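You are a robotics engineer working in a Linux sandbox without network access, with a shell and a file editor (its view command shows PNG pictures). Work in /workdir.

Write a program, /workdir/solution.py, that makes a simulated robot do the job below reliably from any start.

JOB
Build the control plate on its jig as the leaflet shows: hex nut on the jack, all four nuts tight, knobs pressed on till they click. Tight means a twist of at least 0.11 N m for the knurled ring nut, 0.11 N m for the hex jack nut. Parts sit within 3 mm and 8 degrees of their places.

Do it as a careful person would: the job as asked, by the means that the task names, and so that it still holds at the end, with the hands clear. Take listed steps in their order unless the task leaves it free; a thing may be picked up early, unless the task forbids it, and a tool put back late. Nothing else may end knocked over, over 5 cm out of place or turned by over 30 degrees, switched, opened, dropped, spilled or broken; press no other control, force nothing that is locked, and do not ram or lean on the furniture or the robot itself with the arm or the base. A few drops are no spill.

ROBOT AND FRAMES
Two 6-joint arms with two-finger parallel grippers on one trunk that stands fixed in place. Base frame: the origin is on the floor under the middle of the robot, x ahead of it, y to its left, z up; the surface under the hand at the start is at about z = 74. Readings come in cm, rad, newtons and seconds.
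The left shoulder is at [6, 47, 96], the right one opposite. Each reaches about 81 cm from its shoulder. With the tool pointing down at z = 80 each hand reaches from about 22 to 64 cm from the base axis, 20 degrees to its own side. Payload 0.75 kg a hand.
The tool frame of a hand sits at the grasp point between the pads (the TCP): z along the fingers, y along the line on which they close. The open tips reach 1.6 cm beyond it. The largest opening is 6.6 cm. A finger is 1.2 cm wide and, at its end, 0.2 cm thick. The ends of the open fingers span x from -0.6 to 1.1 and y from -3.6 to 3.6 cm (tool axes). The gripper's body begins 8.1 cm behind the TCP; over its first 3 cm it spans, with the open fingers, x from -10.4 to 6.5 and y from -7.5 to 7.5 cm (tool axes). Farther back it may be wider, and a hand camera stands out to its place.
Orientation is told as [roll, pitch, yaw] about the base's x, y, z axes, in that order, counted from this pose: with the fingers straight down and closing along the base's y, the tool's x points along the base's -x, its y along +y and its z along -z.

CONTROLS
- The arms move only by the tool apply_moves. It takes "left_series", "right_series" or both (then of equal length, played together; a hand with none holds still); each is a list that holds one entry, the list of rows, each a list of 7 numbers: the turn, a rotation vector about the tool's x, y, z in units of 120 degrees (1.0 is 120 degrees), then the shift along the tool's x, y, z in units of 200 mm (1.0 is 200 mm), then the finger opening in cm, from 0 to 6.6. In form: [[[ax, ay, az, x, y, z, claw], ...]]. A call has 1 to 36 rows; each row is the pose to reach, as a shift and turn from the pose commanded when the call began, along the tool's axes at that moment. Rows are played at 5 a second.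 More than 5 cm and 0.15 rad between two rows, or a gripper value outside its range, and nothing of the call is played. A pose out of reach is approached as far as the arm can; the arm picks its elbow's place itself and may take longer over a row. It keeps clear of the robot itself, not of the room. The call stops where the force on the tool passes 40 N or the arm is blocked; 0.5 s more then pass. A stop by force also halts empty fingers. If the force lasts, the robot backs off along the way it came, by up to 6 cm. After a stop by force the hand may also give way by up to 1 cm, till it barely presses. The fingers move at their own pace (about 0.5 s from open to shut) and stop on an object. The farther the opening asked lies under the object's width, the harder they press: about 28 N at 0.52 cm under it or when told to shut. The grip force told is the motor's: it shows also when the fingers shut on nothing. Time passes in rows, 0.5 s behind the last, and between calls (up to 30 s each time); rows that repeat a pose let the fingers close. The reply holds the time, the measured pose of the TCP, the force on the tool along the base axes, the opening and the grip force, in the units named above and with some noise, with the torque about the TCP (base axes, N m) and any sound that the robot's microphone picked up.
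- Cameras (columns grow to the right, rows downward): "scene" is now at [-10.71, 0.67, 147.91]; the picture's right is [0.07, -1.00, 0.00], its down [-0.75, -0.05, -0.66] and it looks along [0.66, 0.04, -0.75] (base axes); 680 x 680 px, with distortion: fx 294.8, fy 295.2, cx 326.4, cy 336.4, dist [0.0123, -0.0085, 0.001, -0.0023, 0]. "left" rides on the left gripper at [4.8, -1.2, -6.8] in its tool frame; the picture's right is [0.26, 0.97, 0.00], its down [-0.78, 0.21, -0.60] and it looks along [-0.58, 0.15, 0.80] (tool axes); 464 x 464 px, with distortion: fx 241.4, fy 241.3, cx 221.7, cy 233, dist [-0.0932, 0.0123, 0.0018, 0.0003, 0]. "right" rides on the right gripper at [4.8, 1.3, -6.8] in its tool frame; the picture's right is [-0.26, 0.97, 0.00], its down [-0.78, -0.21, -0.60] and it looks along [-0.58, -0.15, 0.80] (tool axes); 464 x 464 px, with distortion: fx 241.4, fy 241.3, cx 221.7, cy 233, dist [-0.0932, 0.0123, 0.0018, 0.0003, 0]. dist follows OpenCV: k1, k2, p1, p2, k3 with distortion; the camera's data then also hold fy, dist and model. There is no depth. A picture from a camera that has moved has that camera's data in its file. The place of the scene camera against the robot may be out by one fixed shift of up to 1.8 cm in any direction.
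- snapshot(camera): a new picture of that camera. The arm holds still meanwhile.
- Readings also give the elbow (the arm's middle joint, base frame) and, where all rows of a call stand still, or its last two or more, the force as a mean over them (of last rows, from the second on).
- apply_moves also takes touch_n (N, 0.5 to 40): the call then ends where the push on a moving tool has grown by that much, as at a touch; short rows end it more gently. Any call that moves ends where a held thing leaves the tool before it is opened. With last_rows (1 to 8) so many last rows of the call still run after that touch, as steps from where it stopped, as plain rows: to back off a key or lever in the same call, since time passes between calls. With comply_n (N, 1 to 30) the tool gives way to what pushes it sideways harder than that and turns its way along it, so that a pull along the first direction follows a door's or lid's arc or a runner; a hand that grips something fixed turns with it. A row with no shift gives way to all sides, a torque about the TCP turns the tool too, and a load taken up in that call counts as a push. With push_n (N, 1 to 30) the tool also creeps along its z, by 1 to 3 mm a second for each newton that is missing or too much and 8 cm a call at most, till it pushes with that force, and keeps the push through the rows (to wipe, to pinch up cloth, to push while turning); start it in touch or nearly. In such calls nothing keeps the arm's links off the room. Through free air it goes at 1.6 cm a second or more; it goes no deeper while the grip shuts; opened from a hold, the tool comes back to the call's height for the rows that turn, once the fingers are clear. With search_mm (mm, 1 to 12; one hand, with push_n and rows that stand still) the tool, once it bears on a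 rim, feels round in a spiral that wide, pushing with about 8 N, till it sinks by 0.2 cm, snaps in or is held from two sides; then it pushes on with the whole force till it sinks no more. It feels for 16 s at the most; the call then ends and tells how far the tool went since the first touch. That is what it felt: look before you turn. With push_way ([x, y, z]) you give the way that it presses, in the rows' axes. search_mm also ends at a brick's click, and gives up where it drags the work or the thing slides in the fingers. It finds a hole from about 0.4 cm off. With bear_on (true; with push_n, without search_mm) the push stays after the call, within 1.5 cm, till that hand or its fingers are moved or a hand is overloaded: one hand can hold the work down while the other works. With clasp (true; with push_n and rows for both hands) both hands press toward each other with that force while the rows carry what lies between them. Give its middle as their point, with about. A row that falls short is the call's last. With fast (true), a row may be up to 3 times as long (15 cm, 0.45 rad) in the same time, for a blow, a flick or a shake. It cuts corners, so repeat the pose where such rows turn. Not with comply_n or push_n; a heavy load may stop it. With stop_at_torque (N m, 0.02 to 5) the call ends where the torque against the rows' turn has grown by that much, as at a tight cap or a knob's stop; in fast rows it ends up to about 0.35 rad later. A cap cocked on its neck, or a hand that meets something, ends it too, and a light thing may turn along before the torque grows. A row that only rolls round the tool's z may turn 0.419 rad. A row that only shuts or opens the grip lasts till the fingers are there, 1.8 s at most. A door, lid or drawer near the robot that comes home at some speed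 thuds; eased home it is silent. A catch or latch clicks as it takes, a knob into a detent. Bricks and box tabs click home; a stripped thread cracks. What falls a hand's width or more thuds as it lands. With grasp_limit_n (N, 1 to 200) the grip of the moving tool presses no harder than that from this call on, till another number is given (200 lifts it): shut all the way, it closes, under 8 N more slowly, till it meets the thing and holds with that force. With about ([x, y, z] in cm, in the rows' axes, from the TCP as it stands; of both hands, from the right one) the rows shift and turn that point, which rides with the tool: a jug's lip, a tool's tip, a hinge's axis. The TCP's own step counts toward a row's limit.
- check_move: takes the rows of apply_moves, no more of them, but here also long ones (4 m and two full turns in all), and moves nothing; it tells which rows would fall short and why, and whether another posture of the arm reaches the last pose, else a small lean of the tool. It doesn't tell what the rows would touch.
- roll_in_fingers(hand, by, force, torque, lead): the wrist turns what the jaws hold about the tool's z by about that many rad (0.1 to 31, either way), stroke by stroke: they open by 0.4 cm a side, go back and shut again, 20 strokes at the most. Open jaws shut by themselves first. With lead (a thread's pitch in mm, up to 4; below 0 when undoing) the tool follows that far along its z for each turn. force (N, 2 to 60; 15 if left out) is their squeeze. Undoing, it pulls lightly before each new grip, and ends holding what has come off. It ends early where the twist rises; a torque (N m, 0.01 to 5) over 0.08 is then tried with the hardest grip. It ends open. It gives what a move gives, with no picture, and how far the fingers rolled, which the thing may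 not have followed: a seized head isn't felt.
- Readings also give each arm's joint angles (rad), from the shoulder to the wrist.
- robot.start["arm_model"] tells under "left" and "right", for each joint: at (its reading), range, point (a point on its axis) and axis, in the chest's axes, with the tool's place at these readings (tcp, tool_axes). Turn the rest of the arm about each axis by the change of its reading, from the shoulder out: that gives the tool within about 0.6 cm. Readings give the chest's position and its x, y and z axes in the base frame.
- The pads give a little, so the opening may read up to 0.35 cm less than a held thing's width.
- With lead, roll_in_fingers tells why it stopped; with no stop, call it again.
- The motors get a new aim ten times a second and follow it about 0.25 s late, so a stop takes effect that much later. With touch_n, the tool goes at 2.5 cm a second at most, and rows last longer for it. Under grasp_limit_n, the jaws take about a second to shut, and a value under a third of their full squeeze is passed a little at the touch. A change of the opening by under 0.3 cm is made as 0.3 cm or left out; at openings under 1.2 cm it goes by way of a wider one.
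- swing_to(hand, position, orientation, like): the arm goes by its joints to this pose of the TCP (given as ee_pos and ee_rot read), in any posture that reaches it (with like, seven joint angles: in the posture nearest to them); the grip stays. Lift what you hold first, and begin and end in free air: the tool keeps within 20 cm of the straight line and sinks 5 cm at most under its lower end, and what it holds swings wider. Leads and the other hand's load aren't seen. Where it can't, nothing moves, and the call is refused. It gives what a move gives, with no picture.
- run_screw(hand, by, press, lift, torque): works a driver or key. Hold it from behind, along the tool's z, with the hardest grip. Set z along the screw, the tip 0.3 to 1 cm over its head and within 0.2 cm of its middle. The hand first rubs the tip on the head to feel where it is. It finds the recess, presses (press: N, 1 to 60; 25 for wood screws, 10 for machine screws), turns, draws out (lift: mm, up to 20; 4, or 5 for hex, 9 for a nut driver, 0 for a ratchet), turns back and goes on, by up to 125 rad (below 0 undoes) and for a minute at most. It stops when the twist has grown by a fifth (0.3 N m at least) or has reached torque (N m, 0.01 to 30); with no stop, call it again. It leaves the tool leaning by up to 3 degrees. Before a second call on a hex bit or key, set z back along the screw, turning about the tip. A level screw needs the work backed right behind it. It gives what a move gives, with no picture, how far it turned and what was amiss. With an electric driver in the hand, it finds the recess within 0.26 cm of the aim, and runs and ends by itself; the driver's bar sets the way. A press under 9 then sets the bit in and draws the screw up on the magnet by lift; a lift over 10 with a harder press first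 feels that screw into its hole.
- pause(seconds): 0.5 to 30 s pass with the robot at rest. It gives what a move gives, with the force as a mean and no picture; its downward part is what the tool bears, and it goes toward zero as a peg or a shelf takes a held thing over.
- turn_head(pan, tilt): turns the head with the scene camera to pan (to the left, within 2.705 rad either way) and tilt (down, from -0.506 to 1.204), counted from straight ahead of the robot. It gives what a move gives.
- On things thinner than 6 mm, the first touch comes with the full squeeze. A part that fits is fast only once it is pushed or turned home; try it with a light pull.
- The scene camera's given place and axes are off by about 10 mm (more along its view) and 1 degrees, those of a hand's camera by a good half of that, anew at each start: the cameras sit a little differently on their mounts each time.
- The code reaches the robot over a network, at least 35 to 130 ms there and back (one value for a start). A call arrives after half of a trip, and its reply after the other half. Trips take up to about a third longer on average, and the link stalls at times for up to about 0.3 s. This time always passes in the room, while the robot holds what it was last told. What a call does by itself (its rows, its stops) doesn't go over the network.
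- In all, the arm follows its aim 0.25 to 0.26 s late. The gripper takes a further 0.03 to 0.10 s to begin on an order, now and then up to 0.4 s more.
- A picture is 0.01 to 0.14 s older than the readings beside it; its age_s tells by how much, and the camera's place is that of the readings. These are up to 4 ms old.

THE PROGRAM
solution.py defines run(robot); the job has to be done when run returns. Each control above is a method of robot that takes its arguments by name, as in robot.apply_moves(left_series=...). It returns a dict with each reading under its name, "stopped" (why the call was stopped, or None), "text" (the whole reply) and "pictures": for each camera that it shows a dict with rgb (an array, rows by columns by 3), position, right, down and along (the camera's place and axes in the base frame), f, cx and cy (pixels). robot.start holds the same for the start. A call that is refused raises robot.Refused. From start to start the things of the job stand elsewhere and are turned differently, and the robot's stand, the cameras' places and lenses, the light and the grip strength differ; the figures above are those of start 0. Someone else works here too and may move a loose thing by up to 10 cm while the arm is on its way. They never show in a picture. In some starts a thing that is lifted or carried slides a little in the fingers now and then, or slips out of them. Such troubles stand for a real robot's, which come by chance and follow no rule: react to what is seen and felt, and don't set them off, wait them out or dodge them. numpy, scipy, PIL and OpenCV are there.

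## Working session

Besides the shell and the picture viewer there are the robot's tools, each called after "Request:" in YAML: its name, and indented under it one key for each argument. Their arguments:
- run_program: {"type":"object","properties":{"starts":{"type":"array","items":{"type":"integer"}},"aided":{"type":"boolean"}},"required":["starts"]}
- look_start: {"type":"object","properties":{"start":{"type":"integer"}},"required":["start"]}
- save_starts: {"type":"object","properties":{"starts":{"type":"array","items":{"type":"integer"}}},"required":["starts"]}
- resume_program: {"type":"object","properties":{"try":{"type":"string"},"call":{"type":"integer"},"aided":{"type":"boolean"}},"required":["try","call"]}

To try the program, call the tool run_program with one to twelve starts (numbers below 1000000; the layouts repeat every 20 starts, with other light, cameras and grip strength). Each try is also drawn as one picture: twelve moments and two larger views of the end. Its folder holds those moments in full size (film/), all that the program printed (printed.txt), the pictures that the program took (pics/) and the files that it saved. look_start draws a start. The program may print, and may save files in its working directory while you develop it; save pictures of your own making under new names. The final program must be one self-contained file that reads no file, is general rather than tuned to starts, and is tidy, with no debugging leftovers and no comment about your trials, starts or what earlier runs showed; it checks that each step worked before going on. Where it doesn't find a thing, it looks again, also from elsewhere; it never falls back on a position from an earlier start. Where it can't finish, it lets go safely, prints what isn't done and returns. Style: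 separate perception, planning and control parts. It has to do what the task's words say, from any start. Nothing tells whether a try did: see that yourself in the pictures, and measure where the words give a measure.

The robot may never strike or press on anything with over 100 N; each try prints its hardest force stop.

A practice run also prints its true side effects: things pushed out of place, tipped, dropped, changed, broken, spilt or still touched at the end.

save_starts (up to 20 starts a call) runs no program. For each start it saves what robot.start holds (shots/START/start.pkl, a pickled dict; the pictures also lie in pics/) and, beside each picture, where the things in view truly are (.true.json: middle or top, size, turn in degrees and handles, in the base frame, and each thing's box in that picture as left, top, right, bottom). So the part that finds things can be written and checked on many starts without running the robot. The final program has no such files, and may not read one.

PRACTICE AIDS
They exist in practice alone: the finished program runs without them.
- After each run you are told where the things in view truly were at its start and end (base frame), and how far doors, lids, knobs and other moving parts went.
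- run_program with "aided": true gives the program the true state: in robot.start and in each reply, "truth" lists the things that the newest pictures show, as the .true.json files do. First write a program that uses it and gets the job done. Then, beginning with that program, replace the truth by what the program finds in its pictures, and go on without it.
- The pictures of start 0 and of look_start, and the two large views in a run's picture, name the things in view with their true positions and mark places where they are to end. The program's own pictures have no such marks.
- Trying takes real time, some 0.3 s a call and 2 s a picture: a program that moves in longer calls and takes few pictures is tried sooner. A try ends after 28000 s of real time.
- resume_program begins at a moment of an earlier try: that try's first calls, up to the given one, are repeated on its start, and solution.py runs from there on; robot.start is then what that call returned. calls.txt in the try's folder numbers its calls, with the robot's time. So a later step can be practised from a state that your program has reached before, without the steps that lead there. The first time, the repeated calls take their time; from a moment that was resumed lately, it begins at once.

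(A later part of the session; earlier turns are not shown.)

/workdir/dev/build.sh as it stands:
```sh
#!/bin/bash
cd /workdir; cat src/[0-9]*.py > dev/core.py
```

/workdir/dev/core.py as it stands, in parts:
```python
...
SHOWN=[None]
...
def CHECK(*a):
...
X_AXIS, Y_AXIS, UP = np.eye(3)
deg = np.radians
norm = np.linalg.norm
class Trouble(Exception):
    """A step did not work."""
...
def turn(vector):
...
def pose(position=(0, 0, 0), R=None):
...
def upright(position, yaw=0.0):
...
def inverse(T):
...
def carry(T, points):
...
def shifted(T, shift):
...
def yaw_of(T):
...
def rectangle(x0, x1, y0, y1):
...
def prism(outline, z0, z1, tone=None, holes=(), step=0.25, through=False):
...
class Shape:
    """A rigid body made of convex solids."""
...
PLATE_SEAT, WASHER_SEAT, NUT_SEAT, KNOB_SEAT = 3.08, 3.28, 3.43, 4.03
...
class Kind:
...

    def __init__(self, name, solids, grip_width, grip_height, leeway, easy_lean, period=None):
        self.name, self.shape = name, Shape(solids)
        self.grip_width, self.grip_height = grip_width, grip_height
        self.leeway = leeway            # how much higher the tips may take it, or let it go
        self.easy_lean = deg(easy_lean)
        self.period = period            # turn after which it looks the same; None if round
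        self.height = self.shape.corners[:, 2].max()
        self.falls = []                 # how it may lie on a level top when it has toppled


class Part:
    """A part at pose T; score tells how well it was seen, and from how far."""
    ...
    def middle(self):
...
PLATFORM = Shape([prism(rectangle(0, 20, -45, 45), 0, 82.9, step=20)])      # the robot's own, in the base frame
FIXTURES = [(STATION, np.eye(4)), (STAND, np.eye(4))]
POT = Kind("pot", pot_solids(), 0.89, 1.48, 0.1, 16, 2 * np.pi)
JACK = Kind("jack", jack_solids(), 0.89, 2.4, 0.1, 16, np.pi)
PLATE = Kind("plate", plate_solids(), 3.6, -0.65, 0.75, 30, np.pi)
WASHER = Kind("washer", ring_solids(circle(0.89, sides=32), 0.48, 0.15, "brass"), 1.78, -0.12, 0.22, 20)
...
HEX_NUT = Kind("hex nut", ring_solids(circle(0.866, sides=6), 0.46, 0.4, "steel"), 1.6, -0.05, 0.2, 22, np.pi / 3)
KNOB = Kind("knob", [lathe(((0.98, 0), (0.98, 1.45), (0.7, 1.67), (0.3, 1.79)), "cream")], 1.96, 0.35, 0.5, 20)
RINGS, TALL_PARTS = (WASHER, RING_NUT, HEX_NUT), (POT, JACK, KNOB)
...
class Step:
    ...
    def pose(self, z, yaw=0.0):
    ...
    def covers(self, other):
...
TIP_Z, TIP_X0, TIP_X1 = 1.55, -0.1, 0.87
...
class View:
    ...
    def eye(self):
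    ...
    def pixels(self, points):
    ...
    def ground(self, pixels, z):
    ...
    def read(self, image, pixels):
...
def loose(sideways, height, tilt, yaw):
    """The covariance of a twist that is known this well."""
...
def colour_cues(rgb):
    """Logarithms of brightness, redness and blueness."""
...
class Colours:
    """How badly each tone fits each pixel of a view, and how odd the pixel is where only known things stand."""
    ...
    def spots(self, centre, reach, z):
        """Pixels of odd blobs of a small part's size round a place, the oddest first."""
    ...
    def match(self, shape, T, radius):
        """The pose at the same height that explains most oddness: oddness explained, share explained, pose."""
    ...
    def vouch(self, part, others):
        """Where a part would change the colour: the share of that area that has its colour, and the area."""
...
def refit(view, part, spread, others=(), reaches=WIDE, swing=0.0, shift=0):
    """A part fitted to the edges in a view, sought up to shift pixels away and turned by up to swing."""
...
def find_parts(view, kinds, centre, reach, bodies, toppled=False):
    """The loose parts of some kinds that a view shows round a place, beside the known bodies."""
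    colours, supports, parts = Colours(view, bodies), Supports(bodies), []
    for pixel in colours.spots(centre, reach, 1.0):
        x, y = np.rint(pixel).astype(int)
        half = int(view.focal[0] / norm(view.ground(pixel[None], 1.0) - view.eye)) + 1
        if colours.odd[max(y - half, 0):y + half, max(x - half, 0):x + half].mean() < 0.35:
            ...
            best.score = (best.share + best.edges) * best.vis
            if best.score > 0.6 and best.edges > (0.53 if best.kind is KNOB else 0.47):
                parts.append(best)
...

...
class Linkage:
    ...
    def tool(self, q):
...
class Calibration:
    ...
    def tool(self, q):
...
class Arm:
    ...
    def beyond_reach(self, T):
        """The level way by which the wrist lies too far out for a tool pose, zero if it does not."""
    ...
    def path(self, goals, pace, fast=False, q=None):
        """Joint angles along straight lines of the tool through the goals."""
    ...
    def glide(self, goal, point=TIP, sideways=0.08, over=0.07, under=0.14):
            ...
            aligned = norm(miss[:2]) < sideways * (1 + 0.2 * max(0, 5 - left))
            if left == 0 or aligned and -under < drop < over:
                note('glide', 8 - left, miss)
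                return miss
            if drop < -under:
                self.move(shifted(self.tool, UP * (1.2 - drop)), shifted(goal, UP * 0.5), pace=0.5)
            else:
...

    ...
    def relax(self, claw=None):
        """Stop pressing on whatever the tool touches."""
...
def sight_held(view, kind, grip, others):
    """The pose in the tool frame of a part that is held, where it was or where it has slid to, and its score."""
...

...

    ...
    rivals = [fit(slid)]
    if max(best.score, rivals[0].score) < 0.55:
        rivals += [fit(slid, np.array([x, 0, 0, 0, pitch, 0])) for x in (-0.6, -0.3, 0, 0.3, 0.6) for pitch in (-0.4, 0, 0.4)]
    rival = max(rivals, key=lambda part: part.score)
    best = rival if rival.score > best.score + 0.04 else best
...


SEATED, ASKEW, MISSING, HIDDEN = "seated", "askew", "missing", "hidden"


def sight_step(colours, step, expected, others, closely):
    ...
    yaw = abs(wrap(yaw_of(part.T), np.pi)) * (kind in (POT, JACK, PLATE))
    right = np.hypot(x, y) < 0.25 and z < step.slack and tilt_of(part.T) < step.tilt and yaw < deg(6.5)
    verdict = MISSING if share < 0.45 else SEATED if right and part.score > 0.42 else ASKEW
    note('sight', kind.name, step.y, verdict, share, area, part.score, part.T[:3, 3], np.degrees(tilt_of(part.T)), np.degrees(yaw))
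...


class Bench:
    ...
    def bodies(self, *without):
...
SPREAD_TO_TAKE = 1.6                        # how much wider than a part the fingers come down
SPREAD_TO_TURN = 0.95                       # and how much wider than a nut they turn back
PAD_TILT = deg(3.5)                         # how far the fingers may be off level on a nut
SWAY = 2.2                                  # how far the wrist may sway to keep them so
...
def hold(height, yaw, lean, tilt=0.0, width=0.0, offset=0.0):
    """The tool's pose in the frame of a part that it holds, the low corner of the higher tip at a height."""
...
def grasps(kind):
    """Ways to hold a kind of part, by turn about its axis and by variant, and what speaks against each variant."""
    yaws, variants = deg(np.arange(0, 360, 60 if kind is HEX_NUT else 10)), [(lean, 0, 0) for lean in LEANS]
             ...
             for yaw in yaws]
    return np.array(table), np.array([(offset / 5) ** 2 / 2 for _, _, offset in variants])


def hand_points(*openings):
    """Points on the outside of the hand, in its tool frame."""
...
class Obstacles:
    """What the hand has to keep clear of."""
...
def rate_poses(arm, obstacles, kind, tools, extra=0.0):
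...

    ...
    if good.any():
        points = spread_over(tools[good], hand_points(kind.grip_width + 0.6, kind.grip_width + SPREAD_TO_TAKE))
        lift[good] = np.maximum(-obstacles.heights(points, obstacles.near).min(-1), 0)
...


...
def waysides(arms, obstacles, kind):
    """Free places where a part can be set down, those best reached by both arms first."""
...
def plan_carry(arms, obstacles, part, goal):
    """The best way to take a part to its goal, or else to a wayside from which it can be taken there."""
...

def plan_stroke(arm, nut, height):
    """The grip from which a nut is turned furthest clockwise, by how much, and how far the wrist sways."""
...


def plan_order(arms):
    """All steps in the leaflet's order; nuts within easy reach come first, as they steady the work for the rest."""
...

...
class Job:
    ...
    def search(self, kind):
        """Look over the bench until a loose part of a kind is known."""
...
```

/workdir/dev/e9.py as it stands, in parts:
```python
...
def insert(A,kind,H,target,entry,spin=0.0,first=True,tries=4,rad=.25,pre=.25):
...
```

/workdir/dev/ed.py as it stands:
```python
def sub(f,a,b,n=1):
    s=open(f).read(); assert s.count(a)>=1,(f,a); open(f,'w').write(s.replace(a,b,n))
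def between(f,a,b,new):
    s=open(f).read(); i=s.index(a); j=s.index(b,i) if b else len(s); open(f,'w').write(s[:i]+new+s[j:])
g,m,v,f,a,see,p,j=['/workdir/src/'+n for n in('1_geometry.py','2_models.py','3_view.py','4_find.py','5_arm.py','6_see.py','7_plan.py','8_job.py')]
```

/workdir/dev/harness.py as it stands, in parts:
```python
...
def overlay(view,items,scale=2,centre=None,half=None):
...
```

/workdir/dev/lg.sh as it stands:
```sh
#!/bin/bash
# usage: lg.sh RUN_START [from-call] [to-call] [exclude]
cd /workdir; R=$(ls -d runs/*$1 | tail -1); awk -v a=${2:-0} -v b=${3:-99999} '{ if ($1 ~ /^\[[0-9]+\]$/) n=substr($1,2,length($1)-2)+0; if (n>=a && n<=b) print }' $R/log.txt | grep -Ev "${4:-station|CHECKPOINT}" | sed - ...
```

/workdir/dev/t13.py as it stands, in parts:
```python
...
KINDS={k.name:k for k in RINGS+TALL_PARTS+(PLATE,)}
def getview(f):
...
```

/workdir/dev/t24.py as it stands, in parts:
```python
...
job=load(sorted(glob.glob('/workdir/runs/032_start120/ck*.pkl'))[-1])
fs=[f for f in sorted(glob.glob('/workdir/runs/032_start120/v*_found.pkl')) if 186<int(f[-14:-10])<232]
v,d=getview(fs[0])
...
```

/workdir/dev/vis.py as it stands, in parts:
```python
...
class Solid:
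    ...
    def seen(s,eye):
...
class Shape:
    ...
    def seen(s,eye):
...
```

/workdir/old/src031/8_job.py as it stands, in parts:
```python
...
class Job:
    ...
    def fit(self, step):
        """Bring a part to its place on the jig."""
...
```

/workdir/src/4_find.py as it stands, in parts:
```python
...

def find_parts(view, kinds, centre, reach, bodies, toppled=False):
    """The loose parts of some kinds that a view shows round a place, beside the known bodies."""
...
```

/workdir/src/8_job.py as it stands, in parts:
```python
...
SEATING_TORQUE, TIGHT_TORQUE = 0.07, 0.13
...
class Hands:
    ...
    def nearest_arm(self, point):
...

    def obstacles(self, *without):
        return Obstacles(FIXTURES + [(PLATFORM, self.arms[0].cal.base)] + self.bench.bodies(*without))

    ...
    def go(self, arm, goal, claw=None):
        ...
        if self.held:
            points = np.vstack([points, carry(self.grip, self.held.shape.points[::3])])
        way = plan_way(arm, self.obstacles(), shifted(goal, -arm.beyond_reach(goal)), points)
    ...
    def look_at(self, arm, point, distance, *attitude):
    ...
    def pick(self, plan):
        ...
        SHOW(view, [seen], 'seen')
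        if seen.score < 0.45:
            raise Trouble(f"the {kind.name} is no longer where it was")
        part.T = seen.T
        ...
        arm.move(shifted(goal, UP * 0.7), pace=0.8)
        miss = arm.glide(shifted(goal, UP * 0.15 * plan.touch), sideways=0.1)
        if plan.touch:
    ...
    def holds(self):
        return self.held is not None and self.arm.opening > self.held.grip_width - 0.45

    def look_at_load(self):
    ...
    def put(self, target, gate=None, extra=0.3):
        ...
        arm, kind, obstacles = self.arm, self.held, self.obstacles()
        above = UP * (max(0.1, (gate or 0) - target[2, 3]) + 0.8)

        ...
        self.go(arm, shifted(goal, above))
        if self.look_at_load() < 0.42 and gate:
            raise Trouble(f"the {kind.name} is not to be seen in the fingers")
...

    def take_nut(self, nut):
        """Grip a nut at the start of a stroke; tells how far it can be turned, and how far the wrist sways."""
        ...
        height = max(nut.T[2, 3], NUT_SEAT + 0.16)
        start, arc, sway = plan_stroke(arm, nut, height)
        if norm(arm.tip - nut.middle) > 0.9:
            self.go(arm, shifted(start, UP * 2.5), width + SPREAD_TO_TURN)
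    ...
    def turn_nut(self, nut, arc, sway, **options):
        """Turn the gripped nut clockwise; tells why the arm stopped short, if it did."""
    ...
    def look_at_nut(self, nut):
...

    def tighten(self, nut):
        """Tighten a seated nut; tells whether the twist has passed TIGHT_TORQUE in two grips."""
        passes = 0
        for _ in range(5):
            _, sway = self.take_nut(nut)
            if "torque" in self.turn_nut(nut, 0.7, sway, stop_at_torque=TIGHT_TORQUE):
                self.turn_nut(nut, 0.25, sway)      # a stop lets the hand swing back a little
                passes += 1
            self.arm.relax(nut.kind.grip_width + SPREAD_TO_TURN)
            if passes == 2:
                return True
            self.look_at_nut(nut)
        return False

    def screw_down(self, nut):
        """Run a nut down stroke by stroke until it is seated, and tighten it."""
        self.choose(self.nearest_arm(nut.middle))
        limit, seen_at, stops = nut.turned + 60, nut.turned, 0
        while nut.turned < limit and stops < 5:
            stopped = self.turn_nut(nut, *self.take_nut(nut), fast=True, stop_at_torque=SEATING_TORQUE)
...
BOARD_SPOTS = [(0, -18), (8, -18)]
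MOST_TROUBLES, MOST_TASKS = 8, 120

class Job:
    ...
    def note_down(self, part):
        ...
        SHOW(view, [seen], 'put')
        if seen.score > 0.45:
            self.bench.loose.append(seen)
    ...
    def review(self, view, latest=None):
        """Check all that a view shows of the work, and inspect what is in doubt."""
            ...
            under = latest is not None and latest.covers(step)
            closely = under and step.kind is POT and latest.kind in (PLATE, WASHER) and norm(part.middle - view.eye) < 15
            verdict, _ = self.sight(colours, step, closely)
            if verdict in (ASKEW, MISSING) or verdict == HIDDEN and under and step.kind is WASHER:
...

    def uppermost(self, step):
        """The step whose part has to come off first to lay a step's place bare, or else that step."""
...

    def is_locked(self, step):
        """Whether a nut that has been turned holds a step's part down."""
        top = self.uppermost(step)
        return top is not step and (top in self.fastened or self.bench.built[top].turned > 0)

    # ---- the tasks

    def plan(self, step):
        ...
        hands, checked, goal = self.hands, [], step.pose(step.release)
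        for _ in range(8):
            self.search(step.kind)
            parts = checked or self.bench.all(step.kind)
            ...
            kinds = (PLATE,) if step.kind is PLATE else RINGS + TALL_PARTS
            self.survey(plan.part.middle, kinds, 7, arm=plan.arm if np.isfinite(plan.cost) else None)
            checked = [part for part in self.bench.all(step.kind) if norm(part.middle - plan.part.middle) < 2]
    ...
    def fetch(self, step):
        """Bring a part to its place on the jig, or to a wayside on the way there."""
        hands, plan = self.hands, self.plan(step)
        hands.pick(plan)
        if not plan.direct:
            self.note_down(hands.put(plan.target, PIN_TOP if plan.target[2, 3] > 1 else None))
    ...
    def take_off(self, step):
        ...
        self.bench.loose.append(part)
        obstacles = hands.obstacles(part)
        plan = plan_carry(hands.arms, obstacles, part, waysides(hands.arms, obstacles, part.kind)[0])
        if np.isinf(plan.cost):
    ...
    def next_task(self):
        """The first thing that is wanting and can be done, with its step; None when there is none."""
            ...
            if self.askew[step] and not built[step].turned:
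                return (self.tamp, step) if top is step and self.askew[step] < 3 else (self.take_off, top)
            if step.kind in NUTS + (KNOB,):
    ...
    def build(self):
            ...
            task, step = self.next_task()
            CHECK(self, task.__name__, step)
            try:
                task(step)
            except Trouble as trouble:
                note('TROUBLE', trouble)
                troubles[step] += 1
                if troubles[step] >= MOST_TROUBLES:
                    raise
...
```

```bash
cd /workdir; cat dev/mont.py dev/t13.py | head -60; python3 dev/mont.py /tmp/m.png 4 0.8 runs/034_start127/o1272_found.jpg runs/034_start127/o1274_found.jpg runs/034_start127/o1295_found.jpg runs/034_start127/o1297_found.jpg
```

```text
import sys, cv2, numpy as np
def mont(ims, cols):
    h=max(i.shape[0] for i in ims); w=max(i.shape[1] for i in ims)
    rows=(len(ims)+cols-1)//cols
    o=np.zeros((rows*h,cols*w,3),np.uint8)
    for k,i in enumerate(ims):
        o[k//cols*h:k//cols*h+i.shape[0],k%cols*w:k%cols*w+i.shape[1]]=i
    return o
if __name__=='__main__':
    out=sys.argv[1]; cols=int(sys.argv[2]); sc=float(sys.argv[3])
    ims=[]
    for f in sys.argv[4:]:
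        i=cv2.imread(f); i=cv2.resize(i,None,fx=sc,fy=sc,interpolation=cv2.INTER_CUBIC if sc>1 else cv2.INTER_AREA)
        cv2.putText(i,f.split('/')[-1][:-4],(4,14),0,0.5,(0,255,255),1)
        ims.append(i)
    cv2.imwrite(out,mont(ims,cols))
import sys; sys.path.insert(0,'/workdir/dev')
from harness import *
KINDS={k.name:k for k in RINGS+TALL_PARTS+(PLATE,)}
def getview(f):
    d=pickle.load(open(f,'rb')); T=d['T']
    v=View(dict(rgb=cv2.imdecode(d['png'],1),f=d['focal'][0],fy=d['focal'][1],cx=d['centre'][0],cy=d['centre'][1],dist=d['lens'],right=T[:3,0],down=T[:3,1],along=T[:3,2],position=T[:3,3]))
    v.tool=d['tool']; v.opening=d['opening']; v.screens=fingers_at(v.tool,v.opening)
    return v,d
SEAT={'pot':POT_FLOOR,'jack':JACK_FLOOR,'plate':PLATE_SEAT,'washer':WASHER_SEAT}
def nominal(n,T):
    y=0 if n=='plate' else min(POST_Y,key=lambda y:abs(y-T[1,3]))
    return Part(KINDS[n],upright((0,y,SEAT.get(n,T[2,3])),yaw_of(T) if n=='hex nut' else 0))
if __name__=='__main__':
  for s in sys.argv[1:]:
    print('==',s)
    for f in sorted(glob.glob(f'/workdir/runs/031_start{s}/v*_put.pkl')):
        v,d=getview(f); parts=[nominal(*b) for b in d['bodies']]
        n,T=d['parts'][0]
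        if abs(T[0,3])>1: continue
        parts.append(nominal(n,T)); t=time.process_time()
        C=Colours(v,[]); out=[]
        for p in parts:
            sh,ar=C.vouch(p,FIXTURES+[o.body for o in parts if o is not p])
            out.append(f'{p.kind.name[:2]}{int(sh*100):3d}/{ar:.1f}')
        print(f[-12:-8],' '.join(out))
  print(time.process_time()-t)
```

View /tmp/m.png

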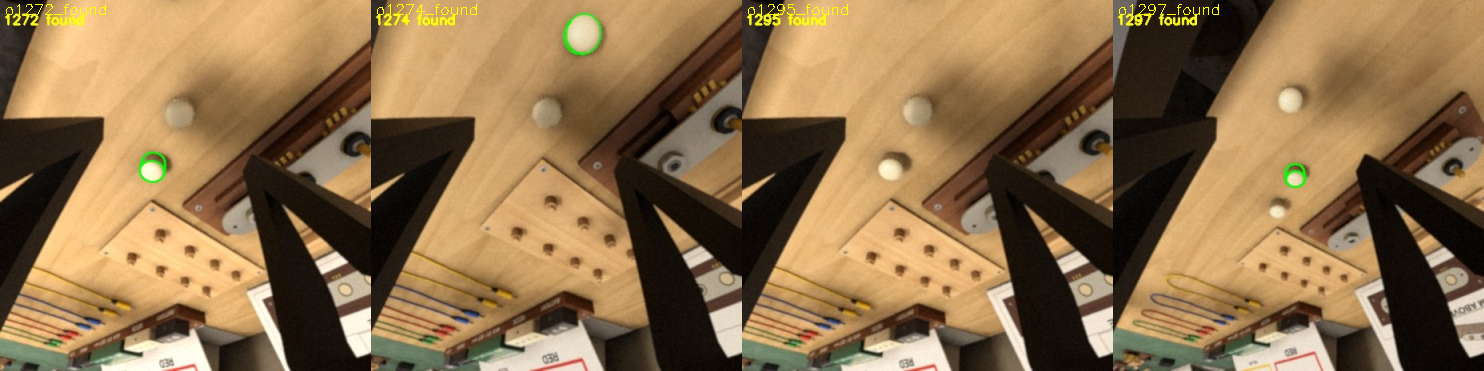

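```bash
cd /workdir; grep -n "seen knob" runs/034_start127/log.txt | cut -c1-150; grep -h "\] seen " runs/034_start*/log.txt | awk '{k=$3; s=$4; if ($4=="nut") {k=$3" "$4; s=$5}; print k, s}' | sort -k1,1 | python3 -c "
import sys,collections,numpy as np
d=collections.defaultdict(list)
for l in sys.stdin:
    a=l.split(); d[' '.join(a[:-1])].append(float(a[-1]))
for k,v in d.items(): print(k,len(v),np.round(np.sort(v)[:10],2),np.median(v))
"
cat > dev/t26.py <<'E'
import sys; sys.path.insert(0,'/workdir/dev')
from t13 import *
for f,c in (('1272',(-9.56,-4.97)),('1274',(-8.24,-9.74)),('1295',(-9.56,-4.97)),('1295',(-8.24,-9.74))):
    v,d=getview(f'/workdir/runs/034_start127/v{f}_found.pkl')
    P=Part(KNOB,upright((*c,0)))
    r=refit(v,P,loose(.25,.012,.002,.1),FIXTURES,shift=12)
    px=v.pixels(P.middle[None])[0].astype(int); cues=colour_cues(v.soft)
    C=Colours(v,FIXTURES)
    print(f,r.score,r.T[:3,3].round(2),cues[px[1]-5:px[1]+5,px[0]-5:px[0]+5].mean((0,1)).round(2),np.median(cues[px[1]-45:px[1]+45,px[0]-45:px[0]+45],axis=(0,1)).round(2),C.misfit[:,px[1]-5:px[1]+5,px[0]-5:px[0]+5].mean((1,2)).round(2),C.match(*P.body,0.3)[:2],C.vouch(P,FIXTURES))
    print([v.ground(p[None],1.0)[0].round(1).tolist() for p in C.spots(np.array([*c,0]),8,1.0)])
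E
python3 dev/t26.py
```

```text
583:[1008] seen knob 0.556 [-0.003 -0.001 -0.002  0.     0.    -0.004]
607:[1041] seen knob 0.580 [ 0.028 -0.067  0.014 -0.023 -0.001  0.002]
628:[1067] seen knob 0.568 [ 0.011 -0.045 -0.    -0.     0.     0.007]
640:[1091] seen knob 0.572 [ 0.008 -0.055  0.074 -0.029 -0.003  0.013]
667:[1129] seen knob 0.475 [ 0.023 -0.043 -0.004  0.     0.     0.016]
680:[1156] seen knob 0.516 [ 0.024 -0.016 -0.001 -0.    -0.    -0.005]
735:[1222] seen knob 0.559 [-0.034 -0.006 -0.004  0.     0.    -0.065]
750:[1251] seen knob 0.598 [-0.019 -0.003  0.001  0.    -0.    -0.011]
803:[1299] seen knob 0.441 [ 0.079  0.023  0.003 -0.     0.     0.074]
840:[1327] seen knob 0.577 [-0.012  0.001 -0.002  0.    -0.     0.039]
853:[1359] seen knob 0.575 [ 0.014 -0.013 -0.002 -0.    -0.     0.002]
881:[1392] seen knob 0.385 [ 0.004  0.021 -0.001 -0.     0.     0.015]
hex nut 10 [0.7  0.71 0.72 0.73 0.73 0.73 0.75 0.75 0.77 0.8 ] 0.7315
jack 14 [0.62 0.64 0.64 0.65 0.67 0.67 0.68 0.69 0.7  0.7 ] 0.687
knob 141 [0.08 0.38 0.44 0.44 0.48 0.48 0.49 0.5  0.5  0.51] 0.594
plate 21 [0.72 0.72 0.73 0.82 0.83 0.84 0.85 0.85 0.85 0.86] 0.858
pot 50 [0.49 0.53 0.53 0.54 0.55 0.55 0.55 0.57 0.58 0.58] 0.6545000000000001
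ring nut 37 [0.66 0.66 0.67 0.68 0.68 0.69 0.7  0.7  0.7  0.7 ] 0.735
washer 54 [0.08 0.48 0.5  0.56 0.59 0.59 0.62 0.62 0.62 0.64] 0.6995
1272 0.40394204655724913 [-9.57 -4.96 -0.  ] [ 5.07  0.12 -0.23] [ 5.02  0.23 -0.4 ] [2.32 3.66 1.08 0.59 2.2  3.99 1.74] (np.float64(3.821699871947079), np.float32(0.3867785)) (np.float64(0.904485049833887), np.float64(4.168439058193963))
[[-8.2, -10.2, 1.0], [-9.6, -5.0, 1.0]]
1274 0.5073669897042388 [-8.22 -9.77 -0.  ] [ 4.97  0.12 -0.23] [ 4.88  0.24 -0.41] [2.45 3.73 1.29 0.31 2.27 4.05 1.75] (np.float64(5.012210585105943), np.float32(0.4678174)) (np.float64(0.9012448132780083), np.float64(4.170687857177385))
[[-9.6, -4.9, 1.0], [-8.2, -9.9, 1.0], [-2.8, -15.5, 1.0], [-2.2, -10.5, 1.0], [-5.4, -13.3, 1.0]]
1295 0.4564960295295928 [-9.58 -4.92 -0.  ] [ 5.06  0.11 -0.23] [ 4.99  0.23 -0.4 ] [2.41 3.71 1.24 0.41 2.24 4.03 1.72] (np.float64(4.774900361385581), np.float32(0.45181668)) (np.float64(0.9308333333333333), np.float64(4.162173443745007))
[[-8.2, -10.0, 1.0], [-9.6, -5.0, 1.0]]
1295 0.6008857154587797 [-8.25 -9.74 -0.  ] [ 5.44  0.06 -0.18] [ 5.06  0.23 -0.4 ] [2.91 4.   1.17 0.42 2.54 4.29 1.95] (np.float64(5.144686691595564), np.float32(0.4450357)) (np.float64(0.7358288770053476), np.float64(4.127427471837952))
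[[-8.2, -10.1, 1.0], [-9.6, -5.1, 1.0], [-2.8, -15.5, 1.0], [-5.6, -12.9, 1.0], [-2.4, -10.3, 1.0]]
```

```bash
cd /workdir; python3 - <<'E'
import glob,collections,numpy as np,re
H=collections.defaultdict(list); S=collections.defaultdict(list)
for f in glob.glob('runs/03[24]_start*/log.txt'):
    for l in open(f):
        m=re.match(r'\[\d+\] held (\D+) (\S+) (\S+) ',l)
        if m: H[m[1]].append(max(float(m[2]),float(m[3])))
        m=re.match(r'\[\d+\] sight (\D+?) (-?[\d.]+) (\w+) (\S+) (\S+) (\S+) ',l)
        if m and m[3]!='missing': S[m[1]].append(float(m[6]))
for D in (H,S):
    for k,v in D.items(): print(k,len(v),np.round(np.sort(v)[:14],2),np.median(v))
    print()
E
cat > dev/t27.py <<'E'
import sys; sys.path.insert(0,'/workdir/dev')
from t13 import *
import re
src=open('/workdir/src/4_find.py').read()
i=src.index('def find_parts'); exec(src[i:].replace('0.53 if','0.3 if'),core.__dict__)
for run in sorted(glob.glob('/workdir/runs/034_start*'))[int(sys.argv[1])::2]:
    log=open(run+'/log.txt').read(); allk=[]; weak=[]
    for f in sorted(glob.glob(run+'/v*_found.pkl'))[:40]:
        n=int(f[-14:-10]); m=re.search(r'\[%d\] found \[(.*?)\]'%n,log)
        c=np.array([float(x) for x in m[1].split()])
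        v,d=getview(f); dist=norm(c-carry(v.tool,TIP))
        if d['parts'] and d['parts'][0][0]=='plate' or dist<8.5 and dist>7.5: continue
        built=[(KINDS[k].shape,T) for k,T in d['bodies']]+[(KINDS[k].shape,T) for k,T in d['loose'] if k=='plate']
        for p in core.find_parts(v,TALL_PARTS+RINGS*(dist<9),c,1.1*dist+1,FIXTURES+built):
            if p.kind is KNOB: (weak if p.edges<0.53 else allk).append((n,p))
    for n,p in weak:
        true=any(norm(p.middle-q.middle)<1 for _,q in allk)
        print(run[-3:],n,true,p.T[:3,3].round(1),'edges %.2f share %.2f vis %.2f dist %.0f'%(p.edges,p.share,p.vis,p.distance))
    print(run[-3:],'strong',len(allk),'share',np.round(np.sort([p.share for _,p in allk])[:5],2),flush=True)
E
(python3 dev/t27.py 0 > /tmp/a0 & python3 dev/t27.py 1 > /tmp/a1; wait); cat /tmp/a0 /tmp/a1
```

```text
pot 134 [0.37 0.45 0.46 0.48 0.5  0.52 0.52 0.52 0.53 0.54 0.54 0.54 0.55 0.55] 0.669
jack 39 [0.55 0.56 0.57 0.59 0.6  0.62 0.63 0.63 0.63 0.64 0.64 0.65 0.65 0.65] 0.674
plate 31 [0.7  0.71 0.72 0.72 0.72 0.77 0.78 0.78 0.78 0.79 0.79 0.82 0.83 0.84] 0.862
washer 121 [0.47 0.52 0.54 0.55 0.55 0.55 0.55 0.56 0.56 0.57 0.57 0.57 0.58 0.58] 0.679
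ring nut 76 [0.53 0.54 0.56 0.57 0.59 0.59 0.59 0.6  0.6  0.6  0.6  0.61 0.61 0.62] 0.6835
hex nut 25 [0.49 0.58 0.61 0.62 0.63 0.67 0.69 0.69 0.7  0.71 0.72 0.73 0.74 0.74] 0.735
knob 343 [0.39 0.45 0.45 0.46 0.47 0.47 0.48 0.5  0.5  0.51 0.51 0.51 0.52 0.52] 0.659

pot 134 [0.41 0.44 0.63 0.64 0.64 0.65 0.66 0.66 0.67 0.67 0.67 0.67 0.67 0.67] 0.727
jack 15 [0.56 0.6  0.6  0.61 0.64 0.65 0.66 0.66 0.67 0.67 0.67 0.69 0.7  0.7 ] 0.665
plate 27 [0.48 0.52 0.54 0.54 0.55 0.56 0.58 0.58 0.58 0.6  0.61 0.64 0.79 0.8 ] 0.799
washer 75 [0.   0.24 0.62 0.63 0.66 0.69 0.69 0.7  0.72 0.72 0.73 0.76 0.76 0.76] 0.798
ring nut 40 [0.61 0.62 0.62 0.63 0.65 0.68 0.68 0.69 0.7  0.7  0.72 0.72 0.73 0.73] 0.736
hex nut 20 [0.27 0.29 0.3  0.36 0.42 0.48 0.52 0.54 0.54 0.55 0.56 0.56 0.57 0.6 ] 0.556
knob 74 [0.47 0.5  0.51 0.52 0.52 0.53 0.53 0.53 0.53 0.53 0.54 0.54 0.55 0.55] 0.6214999999999999
Traceback (most recent call last):
  File "/workdir/dev/t27.py", line 14, in <module>
    for p in core.find_parts(v,TALL_PARTS+RINGS*(dist<9),c,1.1*dist+1,FIXTURES+built):
                                          ~~~~~^^~~~~~~~
TypeError: can't multiply sequence by non-int of type 'numpy.bool'
Traceback (most recent call last):
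  File "/workdir/dev/t27.py", line 14, in <module>
    for p in core.find_parts(v,TALL_PARTS+RINGS*(dist<9),c,1.1*dist+1,FIXTURES+built):
                                          ~~~~~^^~~~~~~~
TypeError: can't multiply sequence by non-int of type 'numpy.bool'
```

```bash
cd /workdir; sed -i 's/RINGS\*(dist<9)/RINGS*int(dist<9)/' dev/t27.py; (python3 dev/t27.py 0 > /tmp/a0 & python3 dev/t27.py 1 > /tmp/a1; wait); cat /tmp/a0 /tmp/a1; grep -H "sight hex" runs/034_start*/log.txt | cut -c9-150
```

```text
123 strong 23 share [0.23 0.35 0.37 0.39 0.41]
125 strong 18 share [0.29 0.41 0.49 0.5  0.54]
127 strong 12 share [0.34 0.4  0.41 0.48 0.51]
129 26 False [-14.5   8.2  -0. ] edges 0.40 share 0.36 vis 1.00 dist 32
129 strong 8 share [0.46 0.5  0.53 0.56 0.6 ]
131 strong 10 share [0.51 0.55 0.56 0.59 0.59]
133 65 True [-13.5  15.3  -0. ] edges 0.37 share 0.49 vis 0.79 dist 16
133 strong 27 share [0.31 0.35 0.35 0.36 0.36]
124 195 True [ 6.5 20.6  0. ] edges 0.32 share 0.52 vis 0.79 dist 17
124 strong 15 share [0.4  0.51 0.51 0.52 0.53]
126 84 True [-8.3  7.5 -0. ] edges 0.41 share 0.52 vis 0.88 dist 17
126 strong 14 share [0.35 0.36 0.43 0.44 0.52]
128 strong 19 share [0.44 0.48 0.49 0.61 0.61]
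130 strong 30 share [0.36 0.36 0.37 0.38 0.39]
132 25 True [-10.6   5.4   0. ] edges 0.38 share 0.40 vis 0.77 dist 34
132 strong 10 share [0.43 0.47 0.55 0.57 0.6 ]
142 strong 7 share [0.4  0.44 0.49 0.52 0.55]
_start123/log.txt:[584] sight hex nut -6.300 seated 0.903 1.014 0.633 [ 0.061 -6.261  3.858] 1.384 0.000
_start124/log.txt:[803] sight hex nut -6.300 seated 0.997 0.989 0.596 [ 0.03  -6.276  3.984] 0.475 0.000
_start125/log.txt:[787] sight hex nut -6.300 seated 1.000 0.947 0.602 [ 0.031 -6.276  3.905] 0.469 0.000
_start126/log.txt:[839] sight hex nut -6.300 seated 0.961 0.635 0.563 [-0.017 -6.323  3.981] 0.964 0.000
_start127/log.txt:[913] sight hex nut -6.300 seated 0.959 0.750 0.686 [ 0.016 -6.32   3.95 ] 0.793 0.000
_start128/log.txt:[504] sight hex nut -6.300 seated 0.946 0.948 0.570 [ 0.029 -6.306  3.904] 0.866 0.000
_start130/log.txt:[855] sight hex nut -6.300 seated 0.988 0.524 0.656 [ 0.005 -6.312  3.911] 1.084 0.000
_start131/log.txt:[715] sight hex nut -6.300 seated 1.000 1.003 0.518 [-0.052 -6.301  3.97 ] 0.383 0.000
_start133/log.txt:[828] sight hex nut -6.300 seated 0.899 0.940 0.625 [ 0.024 -6.309  3.944] 1.868 0.000
_start142/log.txt:[449] sight hex nut -6.300 seated 0.990 0.966 0.542 [ 0.027 -6.296  3.938] 0.368 0.000
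```

```bash
cd /workdir; W=230 bash dev/lg.sh 034_start129 231 282; ls runs/034_start129/pics | sed -n 1,400p | grep -E "^(0?2[5-8][0-9])" | head; python3 dev/tr.py 034_start129 259 274
```

```text
[231] held plate 0.870 0.872 [0. -0.005 0.006 -0.001 0.004 -0.001]
[235] glide 3 [-0.053 -0.011 -0.083]
[242] sink 7 0.505 [-0.092 0.124 -0.468] [-4.2 3. 4. ]
[246] sight plate 0 askew 1.000 45.232 0.878 [0.097 -0.046 3.282] 3.828 0.990
[248] sight plate 0 askew 0.985 46.119 0.645 [0.046 0.025 3.15 ] 5.412 1.086
[250] sight plate 0 askew 0.995 40.777 0.560 [0.056 -0.015 3.147] 5.964 0.846
[250] INSPECTED plate 0 askew
[250] sight pot 6.300 askew 0.889 1.080 0.736 [-0.009 6.336 1.801] 5.349 11.635
[250] sight pot 2.100 askew 0.797 1.047 0.680 [0.056 2.023 1.804] 1.924 11.021
[250] sight pot -2.100 seated 0.692 1.553 0.784 [0.044 -2.164 1.85 ] 0.951 0.489
[250] DOUBT pot 6.300
[252] sight pot 6.300 askew 0.790 2.426 0.437 [0.174 6.368 1.814] 1.809 7.327
[254] sight pot 6.300 askew 0.993 2.501 0.724 [0.1 6.292 1.982] 2.172 12.340
[254] INSPECTED pot 6.300 askew
[254] DOUBT pot 2.100
[256] sight pot 2.100 askew 0.848 2.190 0.409 [0.132 2.131 1.783] 2.323 8.906
[258] sight pot 2.100 askew 0.972 2.390 0.717 [0.051 2.063 1.97 ] 2.106 11.685
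[258] INSPECTED pot 2.100 askew
[258] TASK take_off plate 0 t 362.200 cpu 31 real 348
[260] seen plate 0.869 [0.042 0.04 0.057 -0.001 -0.012 -0.003]
[267] glide 6 [0.026 -0.024 -0.04 ]
[271] sink 4 0.448 [-0.067 0.057 -0.217] [-1.6 3. 6.9]
[272] grip [0.026 -0.024 0. ] 3.240 33.200 [0.808 4.051 2.71 ]
[272] TROUBLE the fingers missed the plate
[277] sight plate 0 missing 0.267 4.837 0.584 [0.087 0.043 3.307] 2.715 1.949
[279] sight plate 0 askew 1.000 3.956 0.478 [0.057 -0.005 3.178] 5.067 0.869
[281] sight plate 0 missing 0.143 2.517 0.927 [-0.031 0.015 3.465] 2.849 0.083
[281] INSPECTED plate 0 askew
[281] TASK take_off plate 0 t 392.200 cpu 33 real 374
252_left.json
252_left.png
254_left.json
254_left.png
262_left.json
262_left.png
266_left.json
266_left.png
281_left.json
281_left.png
259 follow/move        tip   0.15   3.96   4.90 do [ 217  122 -179 -628  213] dq [ 213  120 -190 -622  215] lag [  -3    5   -1    8    2] u [  10   10   10] F [   2   -3    4] 5.19 
261 follow/move        tip   0.15   4.00   3.47 do [  -6   20   14   -3  -40] dq [   0   22   12   -8  -37] lag [   3    7   -3    3    6] u [   0   10   10] F [   3   -1    3] 5.19 
262 nudge/glide        tip   0.14   4.00   3.08 do [  -0    6   -0   -1   -3] dq [  -0    7    2   -2   -8] lag [   3    7   -1    2    1] u [   0   10   10] F [   2   -1    4] 5.19 
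263 nudge/glide        tip   0.10   4.00   2.97 do [  -0    3   -0   -0   -1] dq [  -0    1    2   -1   -3] lag [   3    6    1    1   -1] u [   0   10   10] F [   2   -1    4] 5.19 
264 nudge/glide        tip  -0.00   4.17   2.73 do [   0    1   -0    3   -1] dq [  -1    2    4    5   -1] lag [   2    7    5    3   -1] u [   0   10   10] F [  -3    4    2] 5.19 
265 follow/move        tip  -0.01   4.16   3.34 do [   0  -10   -9   -1    3] dq [  -0   -9   -7    4   19] lag [   2    8    7    9   15] u [   0   10    0] F [  -8    7    4] 5.19 
266 nudge/glide        tip   0.28   3.86   3.21 do [  -0    5   -0   -4  -13] dq [   0    6   -4   -7  -17] lag [   2    8    3    6   10] u [   0   10    0] F [  -5    5    3] 5.19 
267 nudge/glide        tip   0.09   4.04   2.92 do [   0    2    0    7   13] dq [  -0    5    0    3    8] lag [   2   10    3    2    5] u [   0   10    0] F [  -8    8    2] 5.19 
268 nudge/sink         tip   0.20   3.91   2.86 do [  -0    4   -0   -5   -9] dq [  -0    1    2   -3  -11] lag [   2    8    5    4    3] u [   0   10    0] F [  -5    3    3] 5.19 
269 nudge/sink         tip   0.03   4.07   2.64 do [   0    3    0    6    7] dq [  -1    4   -1    5    8] lag [   1    9    3    3    4] u [   0   10    0] F [  -6    6    3] 5.19 
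270 nudge/sink         tip   0.17   3.96   2.65 do [  -0    4   -0   -5  -12] dq [   1    0    0   -5   -8] lag [   2    5    4    3    8] u [   0   10    0] F [  -1    2    5] 5.22 
271 nudge/sink         tip   0.18   3.96   2.65 do [   0    3    0    4    5] dq [  -0   -0    0    1   -1] lag [   2    2    4   -1    2] u [   0   10    0] F [  -2    3    7] 5.22 
272 grip/pick          tip   0.81   4.05   2.71 do [   0    0    0    0    0] dq [   5    4  -10   11   -7] lag [   7    6   -6   10   -5] u [   0   10    0] F [   2    2    6] 3.24 
273 relax/let_go       tip   0.79   4.10   2.71 do [   7  -21  -10    7   -9] dq [  -0   -0    0    2    1] lag [  -0   26    5    5    5] u [  10    4    0] F [  -5    4   -2] 3.24 
274 grip/let_go        tip   0.77   4.04   2.73 do [   0    0    0    0    0] dq [   0    1   -2   -3    2] lag [   0   27    3    1    7] u [   5    5    5] F [  -0   -1   -1] 4.44 
lagmodel [[-3.  7. -1. -0.  1. -4.]
 [ 3. 46.  9.  5.  7.  0.]] q [-674. -591. 1130. -321.  866. 1089.]
```

```bash
cd /workdir; cat > /tmp/e1.py <<'E'
import sys; sys.path.insert(0,'/workdir/dev')
from ed import *
# 1 locking
between(j,'    def is_locked','    # ---- the tasks','''    def is_locked(self, step):
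        """Whether a step's part lies under a nut that has been turned or a knob that has clicked."""
        return any(other.covers(step) and (other in self.fastened or part.turned > 0 or self.is_locked(other))
                   for other, part in self.bench.built.items())

''')
sub(j,'''            CHECK(self, task.__name__, step)
            try:
                task(step)
''','''            CHECK(self, task.__name__, step)
            try:
                troubles[step] += task == self.take_off
                if troubles[step] > MOST_TROUBLES:
                    raise Trouble(f"the {step.kind.name} keeps having to come off")
                task(step)
''')
sub(j,"MOST_TROUBLES, MOST_TASKS = 8, 120","MOST_TROUBLES, MOST_TASKS = 10, 120")
# 2 tightening
between(p,'def plan_stroke','def plan_order','''def plan_stroke(arm, nut, height, brief):
    """The grip from which a nut is turned furthest clockwise, by how much, and how far the wrist sways.

    For a brief stroke the wrist does not sway."""
    out = nut.middle - arm.shoulder
    heading, length = np.arctan2(out[1], out[0]), arm.linkage.hand + TIP_Z
    place = upright(nut.middle * [1, 1, 0], heading)
    for short in np.arange(0, 9, 0.1):      # how far the wrist stays short of the nut
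        leaning = short > length * PAD_TILT
        sway = SWAY * (leaning and not brief)
        half = np.arctan2(sway, short) + np.arcsin(length * PAD_TILT / np.hypot(sway, short)) if leaning else 2.6
        yaw = half
        if nut.kind is HEX_NUT:
            ahead = 0.5 if leaning and brief else 0.1
            yaw -= (heading + half - yaw_of(nut.T) + ahead) % HEX_NUT.period - ahead
        if leaning:
            wrist = turn(-UP * yaw) @ [-short, -np.clip(short * np.tan(min(yaw, 1.5)), -sway, sway), 0] / length
            start = place @ hold(height, yaw, np.arcsin(wrist[0]), -np.arcsin(wrist[1]), nut.kind.grip_width)
        else:
            start = place @ pose(UP * height, turn(-Y_AXIS * short / length)) @ hold(0, yaw, 0) @ pose(X_AXIS * 0.15)
        if not arm.beyond_reach(shifted(start, UP * 0.5)).any():
            return Stroke(start, yaw + half, sway, leaning and brief)
    raise Trouble(f"the {nut.kind.name} is out of reach")


''')
sub(p,'def plan_stroke','Stroke = collections.namedtuple("Stroke", "start arc sway afresh")\n\n\ndef plan_stroke')
sub(j,'''    def take_nut(self, nut):''','''    def take_nut(self, nut, brief=False):''')
sub(j,'''start, arc, sway = plan_stroke(arm, nut, height)
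        if norm(arm.tip - nut.middle) > 0.9:''','''start, arc, sway, afresh = plan_stroke(arm, nut, height, brief)
        if afresh or norm(arm.tip - nut.middle) > 0.9:''')
between(j,'    def tighten','    def screw_down','''    def tighten(self, nut):
        """Tighten a seated nut; tells whether the twist has passed TIGHT_TORQUE in two grips."""
        passes = misses = 0
        while misses < 2 + passes:
            self.take_nut(nut, brief=True)
            if "torque" in self.turn_nut(nut, 0.7, 0, stop_at_torque=TIGHT_TORQUE):
                self.turn_nut(nut, 0.12 if nut.kind is HEX_NUT else 0.25, 0)    # a stop lets the hand swing back
                passes += 1
            else:
                misses += 1
            self.arm.relax(nut.kind.grip_width + SPREAD_TO_TURN)
            if passes == 2:
                return True
            self.look_at_nut(nut)
        return False

''')
sub(j,"nut.turned < limit and stops < 5","nut.turned < limit and stops < 7")
# 3 slides
sub(m,'''        self.falls = []                 # how it may lie on a level top when it has toppled
''','''        self.slide = self.height - grip_height      # how far it may slide down before it leaves the fingers
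        self.outline = outline          # the least share of its outline that shows where it truly is
        self.falls = []                 # how it may lie on a level top when it has toppled
''')
sub(m,"easy_lean, period=None):","easy_lean, period=None, outline=0.43):")
sub(m,"1.96, 0.35, 0.5, 20)","1.96, 0.35, 0.5, 20,\n            outline=0.33)")
sub(j,'''            points = np.vstack([points, carry(self.grip, self.held.shape.points[::3])])''','''            points = np.vstack([points, carry(self.grip, self.held.shape.points[::3] - UP * self.held.slide)])''')
sub(j,"above = UP * (max(0.1, (gate or 0) - target[2, 3]) + 0.8)","above = UP * (max(0.1, (gate or 0) - target[2, 3]) + max(0.8, kind.slide))")
sub(j,"if self.look_at_load() < 0.42 and gate:","if self.look_at_load() < kind.outline and gate:")
sub(j,"if seen.score < 0.45:\n            raise","if seen.score < kind.outline:\n            raise")
sub(j,"        if seen.score > 0.45:","        if seen.score > part.kind.outline:")
sub(j,"self.arm.opening > self.held.grip_width - 0.45","self.arm.opening > 0.4 * self.held.grip_width")
sub(see,"part.score > 0.42 else ASKEW","part.score > kind.outline else ASKEW")
sub(see,'''    if max(best.score, rivals[0].score) < 0.55:
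        rivals += [fit(slid, np.array([x, 0, 0, 0, pitch, 0])) for x in (-0.6, -0.3, 0, 0.3, 0.6) for pitch in (-0.4, 0, 0.4)]
''','''    down = -view.tool[2, :3]
    rivals += [fit(slid, np.r_[down * drop, 0, 0, 0]) for drop in np.arange(0.35, kind.slide, 0.35)]
    if max(part.score for part in [best] + rivals) < 0.55:
        rivals += [fit(slid, np.r_[down * drop + X_AXIS * x, 0, pitch, 0]) for drop in np.arange(0, kind.slide, 0.7)
                   for x in (-0.6, -0.3, 0, 0.3, 0.6) for pitch in (-0.4, 0, 0.4)]
''')
sub(f,'''            if best.score > 0.6 and best.edges > (0.53 if best.kind is KNOB else 0.47):''','''            least = 0.47 if best.kind is not KNOB else KNOB.outline if best.share > 0.37 else 0.53
            if best.score > 0.6 and best.edges > least:''')
sub(j,'''        for _ in range(8):
            self.search(step.kind)''','''        for roll in (0, 0, 1.2, -1.2) * 2:
            self.search(step.kind)''')
sub(j,"kinds, 7, arm=plan.arm if","kinds, 7, roll, plan.arm if")
sub(j,'''            closely = under and step.kind is POT and latest.kind in (PLATE, WASHER) and norm(part.middle - view.eye) < 15
''','''            bare = self.uppermost(step) is step or under and step.kind is POT and latest.kind in (PLATE, WASHER)
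            closely = bare and step.kind in (POT, JACK) and norm(part.middle - view.eye) < 15
''')
sub(j,'''        hands, plan = self.hands, self.plan(step)
        hands.pick(plan)''','''        if step.kind is PLATE:
            self.look_over()
            if self.next_task()[1] is not step:
                return
        hands, plan = self.hands, self.plan(step)
        hands.pick(plan)''')
sub(j,'''    def uppermost(self, step):''','''    def look_over(self):
        """Review the whole work from near by."""
        for y in (-4.2, 4.2):
            point = np.array([0, y, PLATE_SEAT])
            self.review(self.hands.look_at(self.hands.arm or self.hands.nearest_arm(point), point, 4, 0, deg(18)))

    def uppermost(self, step):''')
# 4 pot yaw
sub(p,'''    return np.array(table), np.array([(offset / 5) ** 2 / 2 for _, _, offset in variants])''','''    table = np.array(table)
    drawback = np.array([(offset / 5) ** 2 / 2 for _, _, offset in variants])
    if kind is POT:     # the camera should see its tab
        drawback = drawback + 0.7 * np.clip(table[..., 0, 0], 0, 1)
    return table, drawback''')
sub(p,"and what speaks against each variant.","and what speaks against each.")
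sub(j,'''                return (self.tamp, step) if top is step and self.askew[step] < 3 else (self.take_off, top)''','''                twisted = step.kind is POT and abs(yaw_of(built[step].T)) > MOST_YAW
                return (self.tamp, step) if top is step and self.askew[step] < 3 and not twisted else (self.take_off, top)''')
sub(see,'yaw < deg(6.5)','yaw < MOST_YAW')
sub(see,'"missing", "hidden"\n','"missing", "hidden"\nMOST_YAW = deg(6.5)\n')
# 5 glide
sub(a,'''            if left == 0 or aligned and -under < drop < over:''','''            too_low = drop < -under and left > 2
            if left == 0 or aligned and drop < over and not too_low:''')
sub(a,"            if drop < -under:\n","            if too_low:\n")
sub(j,"plan.touch), sideways=0.1)","plan.touch), sideways=0.14)")
# 6 plate take-off
sub(p,"hand_points(kind.grip_width + 0.6, kind.grip_width + SPREAD_TO_TAKE)","hand_points(kind.grip_width + 0.6 * (kind is not PLATE),\n                                                      kind.grip_width + SPREAD_TO_TAKE)")
sub(j,'''        obstacles = hands.obstacles(part)
        plan = plan_carry(hands.arms, obstacles, part, waysides(hands.arms, obstacles, part.kind)[0])''','''        obstacles = hands.obstacles(part, beside=[(UNDER_THE_PLATE, np.eye(4))])
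        plan = plan_carry(hands.arms, obstacles, part, waysides(hands.arms, obstacles, part.kind)[0])''')
sub(j,'''        hands.pick(plan)
        self.askew[step] = 0''','''        hands.pick(plan._replace(touch=plan.touch and part.kind is not PLATE))
        self.askew[step] = 0''')
sub(j,'''    def obstacles(self, *without):
        return Obstacles(FIXTURES + [(PLATFORM, self.arms[0].cal.base)] + self.bench.bodies(*without))''','''    def obstacles(self, *without, beside=()):
        return Obstacles([*FIXTURES, (PLATFORM, self.arms[0].cal.base), *self.bench.bodies(*without), *beside])''')
sub(m,"FIXTURES = [","UNDER_THE_PLATE = Shape([prism(rectangle(-3.4, 3.4, -9.4, 9.4), 0, 2.85, step=20)])     # no room for fingers\nFIXTURES = [")
E
python3 /tmp/e1.py; sed -i 's/obstacles = hands.obstacles(part, beside=\[(UNDER_THE_PLATE, np.eye(4))\])/obstacles = hands.obstacles(part, beside=[(UNDER_THE_PLATE, np.eye(4))] * (part.kind is PLATE))/' src/8_job.py; bash dev/build.sh
cat > dev/t28.py <<'E'
import sys; sys.path.insert(0,'/workdir/dev')
from t13 import *
# held-part refits
core.SHOWN[0]=None
for run,n0,n1 in (('034_start129',142,145),):
    v0,d0=getview(f'/workdir/runs/{run}/v{n0:04d}_held.pkl'); v,d=getview(f'/workdir/runs/{run}/v{n1:04d}_held.pkl')
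    kind=KINDS[d0['parts'][0][0]]; grip=inverse(v0.tool)@d0['parts'][0][1]
    t=time.process_time()
    g,s=sight_held(v,kind,grip,FIXTURES+[(KINDS[k].shape,T) for k,T in d['bodies']]); print(s,time.process_time()-t, v.opening)
    cv2.imwrite('/tmp/m.png',overlay(v,[(kind.shape,v.tool@g,(0,255,0))],3,carry(v.tool@g,UP),110))
t=time.process_time(); sight_held(v0,kind,grip,FIXTURES); print(time.process_time()-t)
tb,dr=grasps(POT); print(dr[::3,0].round(2), [ (inverse(tb[i,0])[:3,:3]@[-1,0,0]).round(1)[0] for i in range(0,36,3)])
E
python3 dev/t28.py
```

```text
[0] held pot 0.412 0.753 [ 0.007 -0.021 -1.217  0.013  0.004 -0.155]
0.7533574884336912 0.11334856399999993 0.48
[0] held pot 0.608 0.621 [-0.001 -0.005  0.    -0.005 -0.001 -0.   ]
0.128256307
[0.   0.   0.   0.   0.35 0.61 0.7  0.61 0.35 0.   0.   0.  ] [np.float64(1.0), np.float64(0.9), np.float64(0.5), np.float64(0.0), np.float64(-0.5), np.float64(-0.9), np.float64(-1.0), np.float64(-0.9), np.float64(-0.5), np.float64(-0.0), np.float64(0.5), np.float64(0.9)]
```

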